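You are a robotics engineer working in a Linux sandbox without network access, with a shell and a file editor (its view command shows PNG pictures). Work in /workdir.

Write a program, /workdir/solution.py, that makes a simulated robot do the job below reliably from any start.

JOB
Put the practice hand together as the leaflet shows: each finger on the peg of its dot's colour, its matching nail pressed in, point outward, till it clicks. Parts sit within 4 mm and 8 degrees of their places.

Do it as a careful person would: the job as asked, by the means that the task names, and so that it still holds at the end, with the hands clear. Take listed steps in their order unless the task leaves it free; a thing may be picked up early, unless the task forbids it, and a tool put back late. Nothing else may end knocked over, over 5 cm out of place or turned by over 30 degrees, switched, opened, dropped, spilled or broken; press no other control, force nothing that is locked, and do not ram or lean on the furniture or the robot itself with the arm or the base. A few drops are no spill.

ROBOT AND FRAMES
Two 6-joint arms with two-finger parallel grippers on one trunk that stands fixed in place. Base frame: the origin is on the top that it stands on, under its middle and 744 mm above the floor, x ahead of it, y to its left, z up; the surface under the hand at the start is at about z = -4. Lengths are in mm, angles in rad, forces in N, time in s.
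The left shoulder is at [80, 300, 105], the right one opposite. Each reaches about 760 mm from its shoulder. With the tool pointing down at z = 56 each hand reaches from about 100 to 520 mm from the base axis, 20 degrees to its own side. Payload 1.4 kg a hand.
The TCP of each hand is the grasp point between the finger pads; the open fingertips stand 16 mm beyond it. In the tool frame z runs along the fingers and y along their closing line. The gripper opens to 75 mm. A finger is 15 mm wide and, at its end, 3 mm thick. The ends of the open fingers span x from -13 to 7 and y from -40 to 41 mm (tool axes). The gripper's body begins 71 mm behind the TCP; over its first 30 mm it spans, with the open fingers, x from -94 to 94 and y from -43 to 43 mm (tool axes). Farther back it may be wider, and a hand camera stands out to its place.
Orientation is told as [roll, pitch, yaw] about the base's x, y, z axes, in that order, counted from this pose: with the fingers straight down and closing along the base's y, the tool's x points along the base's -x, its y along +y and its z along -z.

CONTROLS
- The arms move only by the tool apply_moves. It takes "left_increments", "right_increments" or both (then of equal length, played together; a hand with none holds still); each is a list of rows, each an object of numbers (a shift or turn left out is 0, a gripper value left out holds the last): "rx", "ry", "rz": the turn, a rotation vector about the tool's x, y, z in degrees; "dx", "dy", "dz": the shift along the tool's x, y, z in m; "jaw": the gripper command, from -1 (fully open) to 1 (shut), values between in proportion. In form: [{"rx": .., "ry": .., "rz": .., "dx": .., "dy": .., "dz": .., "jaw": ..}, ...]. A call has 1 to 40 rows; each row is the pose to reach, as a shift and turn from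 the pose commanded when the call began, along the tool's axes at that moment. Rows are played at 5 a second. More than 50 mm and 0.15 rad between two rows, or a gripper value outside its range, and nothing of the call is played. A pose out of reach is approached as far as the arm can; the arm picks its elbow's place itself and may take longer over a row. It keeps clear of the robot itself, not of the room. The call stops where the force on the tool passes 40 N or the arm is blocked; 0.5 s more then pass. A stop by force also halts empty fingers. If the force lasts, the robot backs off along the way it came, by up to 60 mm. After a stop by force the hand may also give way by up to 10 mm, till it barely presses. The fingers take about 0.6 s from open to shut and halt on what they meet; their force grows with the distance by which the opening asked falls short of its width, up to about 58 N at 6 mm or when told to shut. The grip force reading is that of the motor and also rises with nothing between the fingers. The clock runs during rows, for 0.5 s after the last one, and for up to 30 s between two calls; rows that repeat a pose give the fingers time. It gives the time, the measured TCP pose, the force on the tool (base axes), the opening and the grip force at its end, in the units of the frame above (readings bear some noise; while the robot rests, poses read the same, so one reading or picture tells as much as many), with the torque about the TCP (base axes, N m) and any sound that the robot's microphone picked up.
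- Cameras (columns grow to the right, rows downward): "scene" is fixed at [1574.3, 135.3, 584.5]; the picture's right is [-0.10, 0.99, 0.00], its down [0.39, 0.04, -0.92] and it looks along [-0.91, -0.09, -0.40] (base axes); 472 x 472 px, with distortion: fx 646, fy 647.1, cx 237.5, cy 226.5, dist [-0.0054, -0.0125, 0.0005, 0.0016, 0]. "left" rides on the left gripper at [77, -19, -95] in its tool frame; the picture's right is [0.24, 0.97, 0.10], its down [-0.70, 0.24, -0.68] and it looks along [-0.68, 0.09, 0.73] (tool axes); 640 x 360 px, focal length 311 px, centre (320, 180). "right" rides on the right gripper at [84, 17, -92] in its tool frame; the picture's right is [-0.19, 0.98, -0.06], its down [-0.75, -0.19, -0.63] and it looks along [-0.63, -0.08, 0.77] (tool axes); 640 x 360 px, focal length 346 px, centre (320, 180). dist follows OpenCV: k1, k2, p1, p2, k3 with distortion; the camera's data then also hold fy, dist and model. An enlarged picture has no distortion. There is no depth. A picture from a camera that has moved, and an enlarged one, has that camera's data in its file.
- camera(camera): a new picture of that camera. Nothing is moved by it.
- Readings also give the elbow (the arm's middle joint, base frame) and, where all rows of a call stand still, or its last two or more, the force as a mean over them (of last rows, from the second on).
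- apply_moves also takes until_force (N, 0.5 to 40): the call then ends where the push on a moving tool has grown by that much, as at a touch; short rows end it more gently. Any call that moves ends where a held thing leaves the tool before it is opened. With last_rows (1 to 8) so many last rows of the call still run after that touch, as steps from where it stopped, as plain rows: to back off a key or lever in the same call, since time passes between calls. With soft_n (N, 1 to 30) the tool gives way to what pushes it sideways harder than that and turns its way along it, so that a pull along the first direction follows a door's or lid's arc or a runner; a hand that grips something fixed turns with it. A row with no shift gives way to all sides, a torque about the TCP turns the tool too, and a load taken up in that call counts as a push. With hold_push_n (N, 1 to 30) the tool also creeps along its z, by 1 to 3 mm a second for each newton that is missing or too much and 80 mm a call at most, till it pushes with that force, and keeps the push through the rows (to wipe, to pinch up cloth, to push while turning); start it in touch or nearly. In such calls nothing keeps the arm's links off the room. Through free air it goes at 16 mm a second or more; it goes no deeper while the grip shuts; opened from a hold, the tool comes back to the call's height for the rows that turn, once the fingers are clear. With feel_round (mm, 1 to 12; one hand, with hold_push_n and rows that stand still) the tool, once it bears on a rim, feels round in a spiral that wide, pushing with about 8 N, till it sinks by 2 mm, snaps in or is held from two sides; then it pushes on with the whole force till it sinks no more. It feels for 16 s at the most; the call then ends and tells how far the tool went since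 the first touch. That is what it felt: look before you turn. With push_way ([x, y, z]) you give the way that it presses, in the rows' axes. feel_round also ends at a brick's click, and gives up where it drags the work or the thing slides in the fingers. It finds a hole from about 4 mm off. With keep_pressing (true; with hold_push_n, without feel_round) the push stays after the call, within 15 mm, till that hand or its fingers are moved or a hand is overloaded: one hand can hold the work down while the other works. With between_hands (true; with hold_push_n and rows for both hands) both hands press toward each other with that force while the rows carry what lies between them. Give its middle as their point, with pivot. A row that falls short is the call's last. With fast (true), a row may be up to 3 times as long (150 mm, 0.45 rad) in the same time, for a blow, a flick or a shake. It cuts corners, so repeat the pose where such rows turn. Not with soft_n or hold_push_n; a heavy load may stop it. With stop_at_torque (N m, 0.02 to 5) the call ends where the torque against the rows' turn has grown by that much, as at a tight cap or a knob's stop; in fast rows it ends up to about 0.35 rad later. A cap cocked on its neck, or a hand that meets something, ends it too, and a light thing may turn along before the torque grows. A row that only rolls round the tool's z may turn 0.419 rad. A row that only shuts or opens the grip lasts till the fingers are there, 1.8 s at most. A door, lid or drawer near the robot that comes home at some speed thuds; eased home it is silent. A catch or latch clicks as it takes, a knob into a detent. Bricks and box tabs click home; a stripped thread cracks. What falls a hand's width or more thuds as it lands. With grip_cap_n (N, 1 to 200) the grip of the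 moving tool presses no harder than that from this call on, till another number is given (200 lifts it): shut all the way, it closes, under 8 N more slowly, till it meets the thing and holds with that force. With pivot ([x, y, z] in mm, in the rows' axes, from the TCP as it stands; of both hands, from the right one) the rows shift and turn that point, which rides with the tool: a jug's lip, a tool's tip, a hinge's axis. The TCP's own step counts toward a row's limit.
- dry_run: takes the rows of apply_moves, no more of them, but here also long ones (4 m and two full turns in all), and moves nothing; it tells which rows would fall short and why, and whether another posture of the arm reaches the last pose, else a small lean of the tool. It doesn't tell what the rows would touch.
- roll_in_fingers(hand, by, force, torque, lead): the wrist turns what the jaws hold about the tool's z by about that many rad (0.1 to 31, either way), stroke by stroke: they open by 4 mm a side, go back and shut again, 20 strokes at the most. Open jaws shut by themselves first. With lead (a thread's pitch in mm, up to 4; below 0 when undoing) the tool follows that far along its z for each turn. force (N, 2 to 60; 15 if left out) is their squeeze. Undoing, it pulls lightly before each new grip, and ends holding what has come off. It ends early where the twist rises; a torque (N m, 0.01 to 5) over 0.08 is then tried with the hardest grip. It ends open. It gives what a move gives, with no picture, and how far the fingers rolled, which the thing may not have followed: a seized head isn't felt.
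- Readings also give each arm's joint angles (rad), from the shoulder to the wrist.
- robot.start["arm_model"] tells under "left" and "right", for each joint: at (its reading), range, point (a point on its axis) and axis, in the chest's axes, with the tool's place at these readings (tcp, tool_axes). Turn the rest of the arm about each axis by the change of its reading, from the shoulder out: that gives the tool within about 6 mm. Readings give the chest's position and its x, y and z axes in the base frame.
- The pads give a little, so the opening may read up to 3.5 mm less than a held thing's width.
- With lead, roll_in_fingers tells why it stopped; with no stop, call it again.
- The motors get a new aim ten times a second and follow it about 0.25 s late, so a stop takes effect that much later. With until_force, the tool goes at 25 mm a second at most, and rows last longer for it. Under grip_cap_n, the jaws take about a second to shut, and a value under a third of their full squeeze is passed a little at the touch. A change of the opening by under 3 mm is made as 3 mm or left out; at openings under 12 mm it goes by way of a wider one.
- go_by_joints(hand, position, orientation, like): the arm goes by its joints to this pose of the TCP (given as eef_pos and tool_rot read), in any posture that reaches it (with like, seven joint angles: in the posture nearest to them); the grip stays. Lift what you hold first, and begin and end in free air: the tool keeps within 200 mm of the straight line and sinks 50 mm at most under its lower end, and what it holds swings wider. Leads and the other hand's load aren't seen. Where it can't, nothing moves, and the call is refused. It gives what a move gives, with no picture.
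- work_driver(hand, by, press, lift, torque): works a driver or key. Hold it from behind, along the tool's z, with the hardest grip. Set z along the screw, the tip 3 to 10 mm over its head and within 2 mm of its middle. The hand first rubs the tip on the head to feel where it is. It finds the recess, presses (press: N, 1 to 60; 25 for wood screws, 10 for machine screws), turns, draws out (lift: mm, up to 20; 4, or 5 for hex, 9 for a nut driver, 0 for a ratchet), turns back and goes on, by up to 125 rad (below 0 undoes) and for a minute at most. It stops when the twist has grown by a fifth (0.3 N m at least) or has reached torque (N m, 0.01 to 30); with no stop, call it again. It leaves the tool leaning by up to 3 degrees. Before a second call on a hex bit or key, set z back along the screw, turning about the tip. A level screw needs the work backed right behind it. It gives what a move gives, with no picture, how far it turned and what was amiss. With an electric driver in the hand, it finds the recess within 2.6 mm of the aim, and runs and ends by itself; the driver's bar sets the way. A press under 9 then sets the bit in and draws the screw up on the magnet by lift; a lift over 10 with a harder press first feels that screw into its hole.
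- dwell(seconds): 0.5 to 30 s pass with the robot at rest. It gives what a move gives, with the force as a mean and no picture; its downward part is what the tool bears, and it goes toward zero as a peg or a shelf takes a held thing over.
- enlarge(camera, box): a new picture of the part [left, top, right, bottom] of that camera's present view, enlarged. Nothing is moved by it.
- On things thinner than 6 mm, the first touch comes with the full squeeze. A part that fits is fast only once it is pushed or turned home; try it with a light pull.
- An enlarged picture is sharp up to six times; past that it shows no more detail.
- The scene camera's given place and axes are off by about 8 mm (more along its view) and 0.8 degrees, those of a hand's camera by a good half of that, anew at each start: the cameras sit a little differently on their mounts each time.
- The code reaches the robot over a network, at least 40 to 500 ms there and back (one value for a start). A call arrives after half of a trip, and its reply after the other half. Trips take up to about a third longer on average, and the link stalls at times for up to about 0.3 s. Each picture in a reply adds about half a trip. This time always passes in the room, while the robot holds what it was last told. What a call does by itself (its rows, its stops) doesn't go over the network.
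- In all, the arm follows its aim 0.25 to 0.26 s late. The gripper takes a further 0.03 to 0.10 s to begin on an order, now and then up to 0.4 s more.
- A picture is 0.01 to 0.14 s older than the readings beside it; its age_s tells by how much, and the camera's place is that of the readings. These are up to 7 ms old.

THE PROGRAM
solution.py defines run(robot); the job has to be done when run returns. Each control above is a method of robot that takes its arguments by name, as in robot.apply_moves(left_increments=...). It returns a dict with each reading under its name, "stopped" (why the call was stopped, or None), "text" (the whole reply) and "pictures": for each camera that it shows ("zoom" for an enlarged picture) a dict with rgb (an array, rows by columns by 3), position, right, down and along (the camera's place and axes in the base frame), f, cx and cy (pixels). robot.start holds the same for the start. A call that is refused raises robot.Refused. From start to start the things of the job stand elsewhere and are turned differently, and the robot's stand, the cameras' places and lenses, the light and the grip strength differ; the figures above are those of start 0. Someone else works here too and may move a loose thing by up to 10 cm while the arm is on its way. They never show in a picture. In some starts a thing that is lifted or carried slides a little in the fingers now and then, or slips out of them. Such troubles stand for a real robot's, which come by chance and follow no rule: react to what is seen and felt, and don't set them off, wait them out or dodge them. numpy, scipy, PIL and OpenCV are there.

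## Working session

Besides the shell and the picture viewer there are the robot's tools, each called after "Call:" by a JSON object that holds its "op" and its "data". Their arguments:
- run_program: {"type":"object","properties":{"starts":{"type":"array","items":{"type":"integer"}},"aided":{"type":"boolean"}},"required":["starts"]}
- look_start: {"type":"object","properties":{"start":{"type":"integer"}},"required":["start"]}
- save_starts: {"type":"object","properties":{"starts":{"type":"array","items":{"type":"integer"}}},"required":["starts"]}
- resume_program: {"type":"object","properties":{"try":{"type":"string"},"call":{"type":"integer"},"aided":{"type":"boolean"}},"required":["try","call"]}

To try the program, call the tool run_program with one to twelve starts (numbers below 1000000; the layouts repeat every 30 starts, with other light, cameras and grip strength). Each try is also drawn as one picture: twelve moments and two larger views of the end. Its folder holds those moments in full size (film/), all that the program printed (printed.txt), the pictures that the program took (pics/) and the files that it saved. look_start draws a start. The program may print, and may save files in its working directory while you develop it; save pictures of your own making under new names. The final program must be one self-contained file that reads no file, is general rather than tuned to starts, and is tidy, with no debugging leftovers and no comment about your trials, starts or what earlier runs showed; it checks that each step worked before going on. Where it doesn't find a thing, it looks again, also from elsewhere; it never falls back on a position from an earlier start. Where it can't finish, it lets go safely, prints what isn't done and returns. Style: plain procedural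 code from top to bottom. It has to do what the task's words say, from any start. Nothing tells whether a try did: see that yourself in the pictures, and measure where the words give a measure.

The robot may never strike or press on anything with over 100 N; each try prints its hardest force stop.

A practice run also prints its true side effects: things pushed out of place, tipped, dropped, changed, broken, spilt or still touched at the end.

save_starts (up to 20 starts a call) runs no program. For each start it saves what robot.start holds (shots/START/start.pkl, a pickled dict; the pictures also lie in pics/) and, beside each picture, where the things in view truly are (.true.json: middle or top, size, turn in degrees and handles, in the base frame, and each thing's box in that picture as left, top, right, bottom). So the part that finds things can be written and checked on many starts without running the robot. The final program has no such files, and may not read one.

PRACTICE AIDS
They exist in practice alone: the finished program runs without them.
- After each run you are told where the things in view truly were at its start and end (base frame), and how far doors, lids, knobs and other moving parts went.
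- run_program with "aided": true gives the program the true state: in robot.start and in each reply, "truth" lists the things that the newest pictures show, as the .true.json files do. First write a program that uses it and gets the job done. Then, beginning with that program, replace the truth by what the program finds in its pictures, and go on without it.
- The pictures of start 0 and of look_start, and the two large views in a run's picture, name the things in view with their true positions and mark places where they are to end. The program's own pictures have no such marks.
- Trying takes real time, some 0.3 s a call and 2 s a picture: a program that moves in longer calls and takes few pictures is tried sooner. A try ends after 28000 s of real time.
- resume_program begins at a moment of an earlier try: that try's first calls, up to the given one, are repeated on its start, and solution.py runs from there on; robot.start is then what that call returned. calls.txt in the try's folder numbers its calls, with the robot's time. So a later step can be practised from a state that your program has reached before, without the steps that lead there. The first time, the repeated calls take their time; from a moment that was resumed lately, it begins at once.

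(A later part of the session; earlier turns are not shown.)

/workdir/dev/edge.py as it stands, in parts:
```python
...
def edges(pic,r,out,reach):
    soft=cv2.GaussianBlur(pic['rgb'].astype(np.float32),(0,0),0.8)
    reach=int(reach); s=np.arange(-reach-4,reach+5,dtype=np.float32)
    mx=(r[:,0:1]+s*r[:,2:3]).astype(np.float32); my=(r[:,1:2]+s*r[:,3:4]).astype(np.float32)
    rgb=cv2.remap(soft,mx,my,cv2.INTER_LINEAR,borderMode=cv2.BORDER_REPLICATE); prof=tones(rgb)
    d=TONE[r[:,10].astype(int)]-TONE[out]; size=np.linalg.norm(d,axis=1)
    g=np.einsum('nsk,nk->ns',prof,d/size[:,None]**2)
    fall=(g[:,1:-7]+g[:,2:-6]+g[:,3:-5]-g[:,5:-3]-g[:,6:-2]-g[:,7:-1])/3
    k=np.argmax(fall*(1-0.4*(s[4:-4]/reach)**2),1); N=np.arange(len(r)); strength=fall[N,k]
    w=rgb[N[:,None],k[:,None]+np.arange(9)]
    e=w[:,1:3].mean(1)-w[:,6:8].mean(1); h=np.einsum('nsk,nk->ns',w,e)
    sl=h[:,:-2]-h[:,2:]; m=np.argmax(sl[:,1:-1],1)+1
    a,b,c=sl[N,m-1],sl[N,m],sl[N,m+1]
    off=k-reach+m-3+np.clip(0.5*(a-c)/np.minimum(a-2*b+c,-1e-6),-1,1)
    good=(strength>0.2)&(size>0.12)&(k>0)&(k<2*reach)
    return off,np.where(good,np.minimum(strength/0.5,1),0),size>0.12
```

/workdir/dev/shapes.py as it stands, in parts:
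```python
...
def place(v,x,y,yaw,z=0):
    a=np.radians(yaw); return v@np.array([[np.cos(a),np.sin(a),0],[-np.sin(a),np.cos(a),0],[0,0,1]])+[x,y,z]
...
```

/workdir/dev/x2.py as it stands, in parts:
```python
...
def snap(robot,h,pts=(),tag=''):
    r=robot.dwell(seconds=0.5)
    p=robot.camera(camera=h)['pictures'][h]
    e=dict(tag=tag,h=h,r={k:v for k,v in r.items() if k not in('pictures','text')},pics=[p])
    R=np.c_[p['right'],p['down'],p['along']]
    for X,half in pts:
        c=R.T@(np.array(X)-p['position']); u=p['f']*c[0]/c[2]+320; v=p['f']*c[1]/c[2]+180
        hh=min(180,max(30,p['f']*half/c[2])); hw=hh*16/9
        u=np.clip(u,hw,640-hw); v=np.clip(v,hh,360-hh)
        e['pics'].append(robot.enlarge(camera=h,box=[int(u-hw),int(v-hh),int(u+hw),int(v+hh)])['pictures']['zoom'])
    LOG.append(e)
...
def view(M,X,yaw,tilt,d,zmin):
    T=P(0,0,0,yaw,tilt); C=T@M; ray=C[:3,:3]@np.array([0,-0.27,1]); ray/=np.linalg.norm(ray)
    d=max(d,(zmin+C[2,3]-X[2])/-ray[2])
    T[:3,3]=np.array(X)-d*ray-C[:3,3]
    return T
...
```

```bash
mkdir -p /workdir/dev/core && cd /workdir/dev/core && cat > 10_base.py <<'E'
"""Put the practice hand together: five fingers on their pegs, then five nails into the tips.

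The hand cameras find the things by their colours and measure them by their outlines. One Kalman
filter holds where the things lie, how large they are and how far the arms' readings are off, so
the arms are steered in true places. The world frame is the base frame with z = 0 on the table.
"""
import itertools

import cv2
import numpy as np
from scipy.spatial import ConvexHull
from scipy.spatial.transform import Rotation

HANDS = ('left', 'right')
COLOURS = ('teal', 'blue', 'yellow', 'purple', 'red')  # in the order of the leaflet's steps
DOWN = np.diag([-1.0, 1.0, -1.0, 1.0])  # the tool pointing straight down

ARMS = {}  # hand -> its geometry, its last command and its last readings
THINGS = {}  # name -> what carries it, its pose on that, and its shape
BELIEF = {}  # the filter: mean 'x', covariance 'cov', and each unknown's 'slot' in them


# ---------------------------------------------------------------- geometry

def pose(rotation, position):
    T = np.eye(4)
    T[:3, :3], T[:3, 3] = rotation, position
    return T


def twist(d):
    """The pose given by a shift and a rotation vector."""
    return pose(cv2.Rodrigues(np.array(d[3:], float))[0], d[:3])


def untwist(T):
    return np.r_[T[:3, 3], Rotation.from_matrix(T[:3, :3]).as_rotvec()]


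def at(x=0.0, y=0.0, z=0.0, yaw=0.0):
    return twist([x, y, z, 0, 0, yaw])


def turn(axis, angle):
    return twist(np.eye(6)[3 + axis] * angle)


def scaled(factor):
    return np.diag([factor, factor, factor, 1.0])


def rigid(T):
    """The pose without its scale."""
    return T @ scaled(1 / np.linalg.norm(T[:3, 0]))


def moved(T, points):
    return np.asarray(points, float) @ T[:3, :3].T + T[:3, 3]


def heading(T):
    return np.arctan2(-T[0, 1], T[1, 1])


def unit(v):
    return v / np.linalg.norm(v)


E
cat > 20_shapes.py <<'E'
# ---------------------------------------------------------------- the kit's shapes, at size 1
# A finger's origin is the mouth of its socket, a nail's the end of its tab; both point along -y.

PAINT = {'table': (170, 145, 185), 'black': (45, 45, 48), 'jaw': (40, 40, 42),
         'skin': (210, 150, 110), 'slot': (80, 45, 25), 'grey': (185, 185, 185),
         'white': (220, 215, 210), 'red': (190, 25, 30), 'yellow': (220, 175, 25),
         'teal': (25, 150, 135), 'blue': (35, 70, 190), 'purple': (95, 35, 160)}
PAINTS = list(PAINT)
FINGER = {'teal': (95.5, 9.82, 51.1), 'blue': (88.5, 9.39, 47.6), 'yellow': (83.5, 9.6, 45.1),
          'purple': (69.5, 8.54, 37.8), 'red': (65.5, 11.22, 35.7)}  # length, half width, knuckle
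NAIL = {'teal': 7.5, 'blue': 7.16, 'yellow': 7.35, 'purple': 6.51, 'red': 8.56}  # half width
PEG = {'teal': (-2.13, -11.95, 5), 'blue': (-26.66, -8.91, -9), 'yellow': (22.37, -6.74, 19),
       'purple': (-50.27, -0.57, -25), 'red': (44.26, 36.66, 52)}  # x, y, degrees on the board
STAND = {'teal': (-23.42, -69.93), 'blue': (23.42, 38.12), 'yellow': (-23.42, 74.14),
         'purple': (23.42, -33.95), 'red': (-23.42, 2.1)}  # x, y on the holder
PLATE_TOP, PEG_HEIGHT, STAND_FLOOR = 12.0, 11.05, 13.3
SOCKET_FROM_ROOT, SLOT_FROM_TIP, NAIL_BED, TAB_LENGTH = 12.0, 10.5, 12.0, 5.0
FINGER_TOP, NAIL_TOP = 20.9, 9.1
FINGER_SECTION = [(.452, 0), (.787, .1), (.956, .248), (1, .555), (.943, .768), (.785, .902), (.427, 1)]
NAIL_SECTION = [(.666, 0), (.958, .222), (1, .592), (.937, .774), (.666, .941), (.235, 1)]
NAIL_RINGS = [(8.21, .52, 5.18, 7.98), (6.53, .839, 5, 8.68), (2.52, 1, 5, 9.08), (-7.52, 1, 5, 9.1),
              (-14.53, .823, 4.9, 8.56), (-19.57, .522, 5.08, 7.75), (-21.56, .252, 5.34, 7.07)]
PALM = [(-44.5, 14.6, 14.8), (-55.2, 21.2, 18.5), (-56.2, 48.8, 18.6), (-40.4, 101.4, 16.8),
        (8.1, 99.8, 15.2), (28.6, 67.3, 21.6), (26.4, 14.7, 15.2), (-48.3, 14.6, 25.5),
        (-55.9, 21.7, 27.6), (-56.4, 38, 31.1), (-54.8, 61.4, 33.4), (-47.5, 78.6, 37.2),
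        (-40.1, 101.4, 36), (11.3, 102.6, 36.4), (26.5, 67.5, 37.3), (28.1, 40.1, 31.9),
        (26.8, 20, 30.4), (30.3, 14.7, 26.1), (-12.8, 14.7, 30.8), (-44.5, 18.6, 33.7),
        (17.5, 17.4, 32.8), (-11.7, 22.9, 36.7), (-48.3, 49.1, 39.4), (14.6, 50.2, 39.9),
        (-12, 60, 44.3), (-31.8, 102.2, 46.2), (1.2, 99.5, 47.9)]
# Cuts through a jaw: z; back x, front x and y of its inner face; the same of its outer face.
JAW = [(16.3, -5, 3.7, .56, -5, 5.64, 2.19), (14.72, -5.7, 6.01, -.06, -6, 6.11, 3),
       (-11.77, -29.11, 11, .75, -25, 6.18, 7.68), (-26.96, -42.97, 8.2, 1.9, -36, 6.52, 13.7),
       (-53.87, -67.89, 10.77, 3.43, -55, 6.27, 25.18), (-66, -78, -20, 4.8, -75, -1.6, 29.8)]
JAW_TIP = 16.3


def solid(corners, paint, trust=0.0, lead=0.0):
    """A convex piece. Its outline weighs `trust` in a fit; it shows through `lead` mm of cover."""
    corners = np.asarray(corners, float)
    faces = np.unique(ConvexHull(corners).equations.round(5), axis=0)
    return dict(corners=corners, faces=faces, paint=PAINTS.index(paint), trust=trust, lead=lead)


def block(*levels):
    """The corners of stacked rectangles, each given as half width, half length and height."""
    return np.array([(i * x, j * y, z) for x, y, z in levels for i in (-1, 1) for j in (-1, 1)])


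def rounded_block(x, y, low, high, radius):
    ways = np.array([unit(np.array(w)) for w in itertools.product((0, 1), repeat=3) if any(w)])
    corner = np.array([x, y, (high - low) / 2]) - radius + radius * ways
    return np.vstack([corner * s for s in itertools.product((-1, 1), repeat=3)]) + [0, 0, (low + high) / 2]


def rings(section, half_width, rows):
    """Cuts through a part, each given as y, share of the width, and lowest and highest z."""
    x, t = np.vstack([section, np.array(section) * [-1, 1]]).T
    return [np.c_[x * share * half_width, x * 0 + y, low + t * (high - low)] for y, share, low, high in rows]


def seat_of(name):
    """The thing that takes this finger or nail, and the part's pose on it."""
    colour, kind = name.split()
    if kind == 'finger':
        x, y, degrees = PEG[colour]
        return 'board', at(x, y, PLATE_TOP, np.radians(degrees))
    y = SOCKET_FROM_ROOT + SLOT_FROM_TIP - FINGER[colour][0]
    return colour + ' finger', at(0, y, NAIL_BED - TAB_LENGTH)


def finger_shape(colour):
    length, half_width, knuckle = FINGER[colour]
    rows = [(0, .732, 2.12, 16.88), (3.53, .944, 0, 19.72), (11.54, 1, 0, 20.73), (26.13, .943, 0, 18.91),
            (knuckle - 4.94, .915, 0, 18), (knuckle, .963, 0, 18.6), (knuckle + 4.25, .886, 0, 17),
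            (length - 21.3, .867, 0, 15.45), (length - 18.9, .847, 0, 12.05), (length - 5, .81, 0, 12.05),
            (length - 1.5, .64, 1.07, 11.08), (length, .378, 3.08, 9.06)]
    cuts = rings(FINGER_SECTION, half_width, [(SOCKET_FROM_ROOT - r[0],) + r[1:] for r in rows])
    a = np.arange(20) * np.pi / 10
    dot = [(4.18 * np.cos(t), SOCKET_FROM_ROOT - 11.5 + 4.18 * np.sin(t), z)
           for t in a for z in (FINGER_TOP - .63, FINGER_TOP)]
    slot = block((2.34, 4.84, 11.08), (2.34, 4.84, 11.1)) + [0, seat_of(colour + ' nail')[1][1, 3], 0]
    pieces = [solid(np.vstack(pair), 'skin', .6) for pair in zip(cuts, cuts[1:])]
    pieces += [solid(dot, colour, 1, 2), solid(slot, 'slot', .6, 3)]
    rough = [np.vstack([cuts[k][[0, 2, 4, 6, 7, 9, 11, 13]] for k in part]) for part in ((0, 2, 7), (8, 9, 11))]
    return pieces, [solid(corners, 'skin') for corners in rough]


def shape_of(name):
    """A thing's pieces as the cameras see them, and as the arms keep clear of them."""
    colour, kind = name.split()[0], name.split()[-1]
    if kind == 'finger':
        return finger_shape(colour)
    if kind == 'nail':
        pieces = [solid(np.vstack(rings(NAIL_SECTION, NAIL[colour], NAIL_RINGS)), colour, 1),
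                  solid(block((1.4, 3.9, 0), (2, 4.5, TAB_LENGTH)), 'white')]
        rough = rings([(1, 0), (1, 1)], NAIL[colour], NAIL_RINGS[::2])
        return pieces, [solid(np.vstack(rough), colour), pieces[1]]
    if kind == 'board':
        peg = block((3.04, 8.04, 0), (3.04, 8.04, 9), (1.86, 6.86, PEG_HEIGHT))
        pegs = [solid(moved(seat_of(c + ' finger')[1], peg), c, 1) for c in COLOURS]
        palm = solid(PALM, 'skin', .1)
        pieces = [solid(rounded_block(103, 115, 2.1, PLATE_TOP, 2.85), 'black', .4),
                  solid(rounded_block(32.2, 7.1, PLATE_TOP, 52.1, 5.7) + [-14.1, 106.2, 0], 'white', .1)]
        rough = [solid(block((103, 115, 0), (103, 115, PLATE_TOP)), 'black'),
                 solid(block((32, 7, 0), (32, 7, 52)) + [-14, 106, 0], 'white')]
        return pieces + pegs + [palm], rough + pegs + [palm]
    if kind == 'holder':
        stands = [solid(block((4.2, 7, 5), (4.2, 7, 18)) + [x, y, 0], 'grey') for x, y in STAND.values()]
        return ([solid(rounded_block(45, 97.5, 0, 5.1, 1.3), 'grey', .3)] + stands,
                [solid(block((45, 97.5, 0), (45, 97.5, 5)), 'grey')] + stands)
    tent = [(x, y, z) for x in (-222, 222) for y, z in ((-107, 0), (54, 285), (108, 0))]
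    return [], [solid(tent, 'white')]


def jaw_cuts(opening):
    """The corners of the cuts through both jaws, in the tool frame: jaw, cut, corner, xyz."""
    cuts = np.array([[(a, y, z), (b, y, z), (c, w, z), (d, w, z)] for z, a, b, y, c, d, w in JAW])
    cuts = cuts + [0, opening / 2, 0]
    return np.array([cuts, cuts * [1, -1, 1]])


def jaw_shape(opening):
    return [solid(np.vstack(pair), 'jaw', 1.0 if pair[1][0, 2] > -60 else 0.0)
            for jaw in jaw_cuts(opening) for pair in zip(jaw, jaw[1:])]


E
cat > 30_arm.py <<'E'
# ---------------------------------------------------------------- the arms
# A posture is: azimuth, shoulder (from upright), elbow, wrist pitch, wrist side, roll.

def read_tool(reply, hand):
    rotation = Rotation.from_euler('xyz', reply[hand + '_tool_rot']).as_matrix()
    return pose(rotation, reply[hand + '_eef_pos']) @ DOWN


def describe_arm(start, hand):
    model = start['arm_model'][hand]
    lift = np.array([0, 0, start['chest position'][2]])
    point, axis = np.array(model['point']) + lift, np.array(model['axis'])
    tool = pose(np.array(model['tool_axes']).T, np.array(model['tcp']) + lift)
    wrist = point[6] + axis[6] * ((point[5] - point[6]) @ axis[6])
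    arm = dict(foot=np.r_[point[0, :2], point[1, 2]], out=np.linalg.norm(point[1, :2] - point[0, :2]),
               lengths=np.linalg.norm([point[3] - point[1], point[4] - point[3], wrist - point[4]], axis=1),
               wrist=moved(np.linalg.inv(tool), wrist))
    used = [0, 1, 3, 4, 5, 6]
    sense = np.sign([axis[0, 2], 1, 1, 1, axis[5] @ np.cross(wrist - point[4], axis[4]), -axis[6] @ tool[:3, 2]])
    room = np.array(model['range'])[used] - np.array(model['at'])[used, None]
    arm['range'] = np.sort(posture(arm, tool)[:, None] + sense[:, None] * room, axis=1)
    picture = start['pictures'][hand]
    axes = Rotation.from_matrix(np.c_[picture['right'], picture['down'], picture['along']]).as_matrix()
    arm['mount'] = np.linalg.inv(read_tool(start, hand)) @ pose(axes, picture['position'])
    return arm


def posture(arm, tool):
    """The posture in which the arm reads this tool pose, or None if it is too far."""
    wrist = moved(tool, arm['wrist']) - arm['foot']
    azimuth = np.arctan2(wrist[1], wrist[0])
    flat = at(yaw=-azimuth)[:3, :3]
    (r, _, z), (x, _, along) = flat @ wrist, (flat @ tool[:3, :3]).T
    upper, fore, neck = arm['lengths']
    side, slope = np.arcsin(np.clip(along[1], -1, 1)), np.pi - np.arctan2(along[0], -along[2])
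    r, z = r - arm['out'] - neck * np.sin(slope), z - neck * np.cos(slope)
    span = np.hypot(r, z)
    if not abs(upper - fore) < span < upper + fore:
        return None
    shoulder = np.arctan2(r, z) - np.arccos((upper ** 2 + span ** 2 - fore ** 2) / (2 * upper * span))
    elbow = np.pi - np.arccos((upper ** 2 + fore ** 2 - span ** 2) / (2 * upper * fore))
    x = x @ (turn(1, slope) @ turn(0, -side))[:3, :3]
    return np.array([azimuth, shoulder, elbow, slope - shoulder - elbow, side, np.arctan2(-x[1], x[0])])


def skeleton(arm, q):
    """The tool pose of a posture, and a point on each joint's axis with that axis."""
    T = at(*arm['foot'], q[0])
    points, axes = [T[:3, 3]], [T[:3, 2]]
    T = T @ at(arm['out'])
    for angle, length in zip(q[1:4], arm['lengths']):
        points.append(T[:3, 3])
        axes.append(T[:3, 1])
        T = T @ twist([length * np.sin(angle), 0, length * np.cos(angle), 0, angle, 0])
    T = T @ turn(0, -q[4])
    tool = T @ at(yaw=-q[5]) @ at(*-arm['wrist'])
    return tool, np.array(points + [T[:3, 3]] * 2), np.array(axes + [-T[:3, 0], -T[:3, 2]])


def weight_torque(points, axes, place):
    """The torque on each joint, in N m, of one newton that pulls down at a place."""
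    lever = place - points
    return (lever[:, 0] * axes[:, 1] - lever[:, 1] * axes[:, 0]) / 1000


def true_skeleton(hand, q, x=None):
    """Where the arm truly is when it reads this posture."""
    arm, error = ARMS[hand], unknowns(hand, x)
    tool, points, axes = skeleton(arm, q)
    loads = ((1, 10, (points[1] + points[2]) / 2), (2, 10, (points[2] + points[3]) / 2),
             (3, 4, points[4]), (5, 8, moved(tool, (-35, 0, -100))))
    torque = sum(n * weight_torque(points, axes, place) * (np.arange(6) <= joint) for joint, n, place in loads)
    tool, points, axes = skeleton(arm, q + error[JOINTS] + np.repeat(FLEX + error[SAG], 3) * torque)
    stand = at(*arm['foot']) @ twist(error[BASE]) @ at(*-arm['foot'])
    return stand @ tool @ twist(error[WOBBLE]), moved(stand, points), axes


def tool_now(hand):
    return true_skeleton(hand, ARMS[hand]['q'])[0]


def reach(hand, tool, spare=0.04):
    """The posture that truly puts the tool at a pose, or None if the joints cannot take it."""
    arm, guess = ARMS[hand], tool
    for _ in range(3):
        q = posture(arm, guess)
        if q is None:
            return None
        guess = tool @ np.linalg.inv(true_skeleton(hand, q)[0]) @ guess
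    q = posture(arm, guess)
    if q is None or q[2] < 0.3 or (q < arm['range'][:, 0] + spare).any() or (q > arm['range'][:, 1] - spare).any():
        return None
    return q


# ---------------------------------------------------------------- what is believed

# An arm's unknown errors: joint zeros, stand, sag, camera bracket, and what is left in one posture.
JOINTS, BASE, SAG, LENS, WOBBLE = slice(0, 6), slice(6, 12), slice(12, 14), slice(14, 20), slice(20, 26)
FLEX = np.array([0.001, 0.014])  # rad per N m, of the large joints and of the wrist
WOBBLE_SPREAD = [.4, .4, .3, .002, .002, .0025]
ARM_SPREAD = ([.01, .012, .012, .045, .03, .04] + [10, 6, 8, .005, .017, .004] + [.0004, .003]
              + [3.5, 3.5, 6, .004, .004, .004] + WOBBLE_SPREAD)
PARTS = [colour + kind for kind in (' finger', ' nail') for colour in COLOURS]
NAMES = ['board', 'holder', 'leaflet'] + PARTS
SHAPES = {name: shape_of(name) for name in NAMES}


def begin_belief():
    spreads = {'left': ARM_SPREAD, 'right': ARM_SPREAD, 'size': [.05], **{name: [0] * 6 for name in NAMES}}
    ends = np.cumsum([len(s) for s in spreads.values()])
    BELIEF['slot'] = {key: np.arange(end - len(s), end) for (key, s), end in zip(spreads.items(), ends)}
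    BELIEF['x'] = np.zeros(ends[-1])
    BELIEF['cov'] = np.diag(np.concatenate(list(spreads.values())) ** 2)
    THINGS.clear()


def unknowns(key, x=None):
    return (BELIEF['x'] if x is None else x)[BELIEF['slot'][key]]


def kit_size(x=None):
    return 1 + unknowns('size', x)[0]


def restart(slot, spread):
    BELIEF['x'][slot] = BELIEF['cov'][slot] = BELIEF['cov'][:, slot] = 0
    BELIEF['cov'][slot, slot] = np.square(spread)


def put(name, parent, local, spread):
    """Believe that a thing has this pose on the table (parent None), on a thing or in a hand."""
    THINGS[name] = dict(parent=parent, local=local)
    restart(BELIEF['slot'][name], spread)


def loosen(name, spread):
    slot = BELIEF['slot'][name]
    BELIEF['cov'][slot, slot] += np.square(spread)


def local_pose(name, x=None):
    return THINGS[name]['local'] @ twist(unknowns(name, x))


def place_of(name, x=None):
    """The map from a thing's shape to the world: its pose, with the kit's size."""
    parent, local = THINGS[name]['parent'], local_pose(name, x)
    if parent in NAMES:
        return place_of(parent, x) @ local
    if parent in HANDS:
        local = true_skeleton(parent, ARMS[parent]['q'], x)[0] @ local
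    return local if name == 'leaflet' else local @ scaled(kit_size(x))


def carriers(name):
    """The thing itself and all that carries it."""
    return [name] + carriers(THINGS[name]['parent']) if name in THINGS else [name] if name else []


def riders(name):
    """The thing itself and all that it carries."""
    return [other for other in THINGS if name in carriers(other)]


E
cat > 40_outline.py <<'E'
# ---------------------------------------------------------------- measuring by outlines

def tones(rgb):
    """Two hues and a brightness, whose differences do not depend on the light."""
    r, g, b = np.moveaxis(np.log(np.asarray(rgb, np.float32) + 14), -1, 0)
    return np.stack([(r - b) * .707, (r + b - 2 * g) * .408, (r + g + b) * .2], -1)


TONE = tones(list(PAINT.values()))


def pixels(picture, points):
    """Where points of the camera's frame show in a picture."""
    return points[..., :2] / np.maximum(points[..., 2:], 1) * picture['f'] + picture['middle']


def rays(picture, uv):
    return np.c_[(uv - picture['middle']) / picture['f'], np.ones(len(uv))]


def camera_pose(view, x=None):
    hand = view['hand']
    return true_skeleton(hand, view['q'], x)[0] @ ARMS[hand]['mount'] @ twist(unknowns(hand, x)[LENS])


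def in_camera(view, name, x=None):
    if name == 'jaws':
        return np.linalg.inv(ARMS[view['hand']]['mount'] @ twist(unknowns(view['hand'], x)[LENS]))
    return np.linalg.solve(camera_pose(view, x), place_of(name, x))


def develop(picture):
    return dict(rgb=picture['rgb'], f=picture['f'], middle=np.array([picture['cx'], picture['cy']]) - 0.5)


def take_view(robot, hand):
    arm = ARMS[hand]
    picture = develop(robot.camera(camera=hand)['pictures'][hand])
    return dict(hand=hand, q=arm['q'], jaws=jaw_shape(arm['opening']), pictures=[picture])


def enlarge(robot, view, middle, half_height):
    """Add to a view the enlarged picture around a pixel."""
    size = np.array(view['pictures'][0]['rgb'].shape[1::-1])
    half = size / size[1] * np.clip(half_height, size[1] / 12, size[1] / 2)
    middle = np.clip(middle, half, size - half)
    box = [int(round(v)) for v in np.r_[middle - half, middle + half]]
    view['pictures'].append(develop(robot.enlarge(camera=view['hand'], box=box)['pictures']['zoom']))


def enlarge_on(robot, view, points, border):
    """Add to a view the enlarged picture that holds some places, with a border in mm."""
    picture, seen = view['pictures'][0], moved(np.linalg.inv(camera_pose(view)), points)
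    uv = pixels(picture, seen)
    half = np.ptp(uv, axis=0) / 2 + border * picture['f'] / max(seen[:, 2].mean(), 50)
    enlarge(robot, view, (uv.min(0) + uv.max(0)) / 2, max(half[0] * 9 / 16, half[1]))


def first_hits(picture, uv, shown):
    """The paint and the owner of what each of these pixels shows."""
    way, depth = rays(picture, uv), np.full(len(uv), np.inf)
    paint, owner = np.zeros(len(uv), int), np.full(len(uv), -1)
    for index, piece, back, low, high in shown:
        near = np.flatnonzero(((uv >= low) & (uv <= high)).all(1))
        if len(near):
            slope = way[near] @ (piece['faces'][:, :3] @ back[:3, :3]).T + 1e-12
            cut = -(piece['faces'] @ back[:, 3]) / slope
            enter, leave = np.where(slope < 0, cut, 0).max(1), np.where(slope > 0, cut, np.inf).min(1)
            hit = (enter < leave) & (enter - piece['lead'] < depth[near])
            near = near[hit]
            depth[near], paint[near], owner[near] = enter[hit] - piece['lead'], piece['paint'], index
    return paint, owner


def outline(picture, bodies, wanted):
    """Points along the visible outlines of the first `wanted` bodies, each (pieces, pose in the camera).

    A row holds: the point on its body, its pixel, the outward normal, the body, the trust, and
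    the paints inside and outside.
    """
    size, shown, rows = np.array(picture['rgb'].shape[1::-1]), [], [np.zeros((0, 10))]
    for index, (pieces, T) in enumerate(bodies):
        back = np.linalg.inv(T)
        for piece in pieces:
            seen = moved(T, piece['corners'])
            uv, depth = pixels(picture, seen), seen[:, 2]
            low, high = uv.min(0), uv.max(0)
            if depth.max() < 15 or (high < 0).any() or (low > size).any():
                continue
            shown.append((index, piece, back, low, high))
            if index >= wanted or piece['trust'] == 0:
                continue
            i = cv2.convexHull(uv.astype(np.float32), returnPoints=False)[:, 0]
            j = np.roll(i, -1)
            length = np.linalg.norm(uv[j] - uv[i], axis=1) * (np.minimum(depth[i], depth[j]) > 10)
            begin = np.r_[0, np.cumsum(length)]
            step = np.clip(begin[-1] / 20, 2, 6)
            along = np.arange(step / 2, begin[-1], step)
            side = np.searchsorted(begin, along, side='right') - 1
            i, j, share = i[side], j[side], (along - begin[side]) / length[side]
            run = uv[j] - uv[i]
            deep = (share * depth[i] / (share * depth[i] + (1 - share) * depth[j]))[:, None]
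            rows.append(np.c_[piece['corners'][i] * (1 - deep) + piece['corners'][j] * deep,
                              uv[i] + share[:, None] * run, run[:, ::-1] * [1, -1] / length[side, None],
                              np.tile([index, piece['trust'], piece['paint']], (len(i), 1))])
    rows = np.vstack(rows)
    rows = rows[((rows[:, 3:5] > 4) & (rows[:, 3:5] < size - 5)).all(1)]
    probes = np.vstack([rows[:, 3:5] + k * rows[:, 5:7] for k in (-1.0, 0.3, 2.5)])
    paint, owner = (a.reshape(3, -1) for a in first_hits(picture, probes, shown))
    keep = (owner[0] == rows[:, 7]) & (paint[0] == rows[:, 9]) & (paint[1] == paint[2])
    keep &= np.linalg.norm(TONE[paint[0]] - TONE[paint[2]], axis=1) > 0.12
    return np.c_[rows, paint[2]][keep]


def edges(soft, rows, span):
    """How far along its normal each outline point's edge shows, in pixels, and how clearly."""
    steps, each = np.arange(-span - 4, span + 5), np.arange(len(rows))
    grid = (rows[:, None, 3:5] + steps[:, None] * rows[:, None, 5:7]).astype(np.float32)
    rgb = cv2.remap(soft, grid, None, cv2.INTER_LINEAR, borderMode=cv2.BORDER_REPLICATE)
    contrast = TONE[rows[:, 9].astype(int)] - TONE[rows[:, 10].astype(int)]
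    level = np.einsum('nsk,nk->ns', tones(rgb), contrast / (contrast ** 2).sum(1, keepdims=True))
    level = (level[:, :-2] + level[:, 1:-1] + level[:, 2:]) / 3
    fall = level[:, 1:-5] - level[:, 5:-1]
    best = np.argmax(fall * (1 - 0.4 * (steps[4:-4] / span) ** 2), axis=1)
    near = rgb[each[:, None], best[:, None] + np.arange(9)]
    level = np.einsum('nsk,nk->ns', near, near[:, 1:3].mean(1) - near[:, 6:8].mean(1))
    slope = level[:, :-2] - level[:, 2:]
    peak = np.argmax(slope[:, 1:-1], axis=1) + 1
    a, b, c = slope[each, peak - 1], slope[each, peak], slope[each, peak + 1]
    offset = best - span + peak - 3 + np.clip(0.5 * (a - c) / np.minimum(a - 2 * b + c, -1e-6), -1, 1)
    strength = fall[each, best] * (best > 0) * (best < 2 * span)
    return offset, np.where(strength > 0.2, np.minimum(2 * strength, 1), 0)


def sensitivity(view, name):
    """The unknowns that move a thing in a camera's frame, and how each changes its pose there."""
    keys = {view['hand']} if name == 'jaws' else {view['hand'], 'size', *carriers(name)}
    slot = np.sort(np.concatenate([BELIEF['slot'][key] for key in keys]))
    nudged = BELIEF['x'] + 1e-5 * np.eye(len(BELIEF['x']))[slot]
    change = np.array([in_camera(view, name, x) for x in nudged]) - in_camera(view, name)
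    return slot, change[:, :3].reshape(-1, 12).T / 1e-5


def fit(view, names, doubt):
    """Fit things that are up to `doubt` mm off to a view.

    Gives the new mean and covariance, and the share of each thing's outline that was found.
    """
    start, cov = BELIEF['x'], BELIEF['cov']
    x, links = start, [sensitivity(view, name) for name in names]
    bodies = names + [other for other in ['jaws', *THINGS] if other not in names]
    softs = [cv2.GaussianBlur(p['rgb'].astype(np.float32), (0, 0), 0.8) for p in view['pictures']]
    for width in [doubt] + [w for w in doubt * 0.62 ** np.arange(12) if w > 0.5] + [0.4, 0.4]:
        poses = [in_camera(view, name, x) for name in bodies]
        scene = [(view['jaws'] if name == 'jaws' else SHAPES[name][0], T) for name, T in zip(bodies, poses)]
        H, g, tally = np.zeros_like(cov), np.zeros_like(x), np.zeros((len(names), 2))
        for picture, soft in zip(view['pictures'], softs):
            found = outline(picture, scene, len(names))
            for index, (slot, link) in enumerate(links):
                rows = found[found[:, 7] == index]
                if not len(rows):
                    continue
                seen = moved(poses[index], rows[:, :3])
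                zoom = picture['f'] / seen[:, 2]
                span = int(np.clip(width * np.median(zoom), 3, 90))
                offset, clear = edges(soft, rows, span)
                noise = np.hypot(0.5, 0.1 * zoom)
                trust = rows[:, 8] * np.where((rows[:, 2] < 4.5) & (names[index] != 'jaws'), 0.5, 1)
                weight = 0.1 * clear * (trust / noise) ** 2
                weight /= (1 + (offset / np.maximum(1.5 * noise, 0.5 * span * (width > 0.5))) ** 2) ** 2
                normal = rows[:, 5:7]
                slope = zoom[:, None] * np.c_[normal, -(normal * seen[:, :2]).sum(1) / seen[:, 2]]
                J = (slope[:, :, None] * np.c_[rows[:, :3], np.ones(len(rows))][:, None]).reshape(-1, 12) @ link
                H[np.ix_(slot, slot)] += J.T @ (J * weight[:, None])
                g[slot] += J.T @ (weight * offset)
                tally[index] += trust @ ((clear > 0) & (abs(offset) < 2.2 * noise)), trust.sum()
        gain = np.linalg.solve(np.eye(len(x)) + cov @ H, cov)
        x = start + gain @ (g + H @ (x - start))
    shares = {name: good / count for name, (good, count) in zip(names, tally) if count > 8}
    return x, (gain + gain.T) / 2, shares


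def measure(view, names, doubt, least=0.5):
    """Update the belief by those of the things that a view confirms, and give their names."""
    restart(BELIEF['slot'][view['hand']][WOBBLE], WOBBLE_SPREAD)
    names = list(names)
    while names:
        x, cov, shares = fit(view, names, doubt)
        if all(share >= least for share in shares.values()):
            BELIEF.update(x=x, cov=cov)
            return list(shares)
        names.remove(min(shares, key=shares.get))
    return []


E
cat /workdir/runs/010_start7/pics/*zoom.json | head -c 600; ls /workdir/runs/010_start7/pics | head -5; cat /workdir/runs/010_start7/calls.txt | head -8 | cut -c1-250
```

```text
{"position": [318.3, 279.2, 209.3], "right": [-0.1388, 0.9891, 0.0483], "down": [0.7076, 0.0649, 0.7035], "along": [0.6928, 0.1318, -0.709], "f": 916.5, "cx": 310.4, "cy": 288.5, "age_s": 0.041}{"position": [318.2, 279.1, 209.3], "right": [-0.1384, 0.9892, 0.0483], "down": [0.7077, 0.0646, 0.7035], "along": [0.6928, 0.1315, -0.709], "f": 916.5, "cx": 310.4, "cy": 288.5, "age_s": 0.017}{"position": [318.2, 279.1, 209.3], "right": [-0.1382, 0.9892, 0.0483], "down": [0.7077, 0.0645, 0.7035], "along": [0.6929, 0.1314, -0.709], "f": 1520.4, "cx": 301.8, "cy": 360.0, "age_s": 0.026}{"position": [318000_left.json
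000_left.png
000_right.json
000_right.png
000_scene.json
1 1.4 s go_by_joints
2 2.3 s go_by_joints
3 3.4 s apply_moves
4 4.7 s dwell
5 4.9 s camera
6 5.2 s enlarge
7 6.7 s apply_moves
8 7.9 s dwell
```

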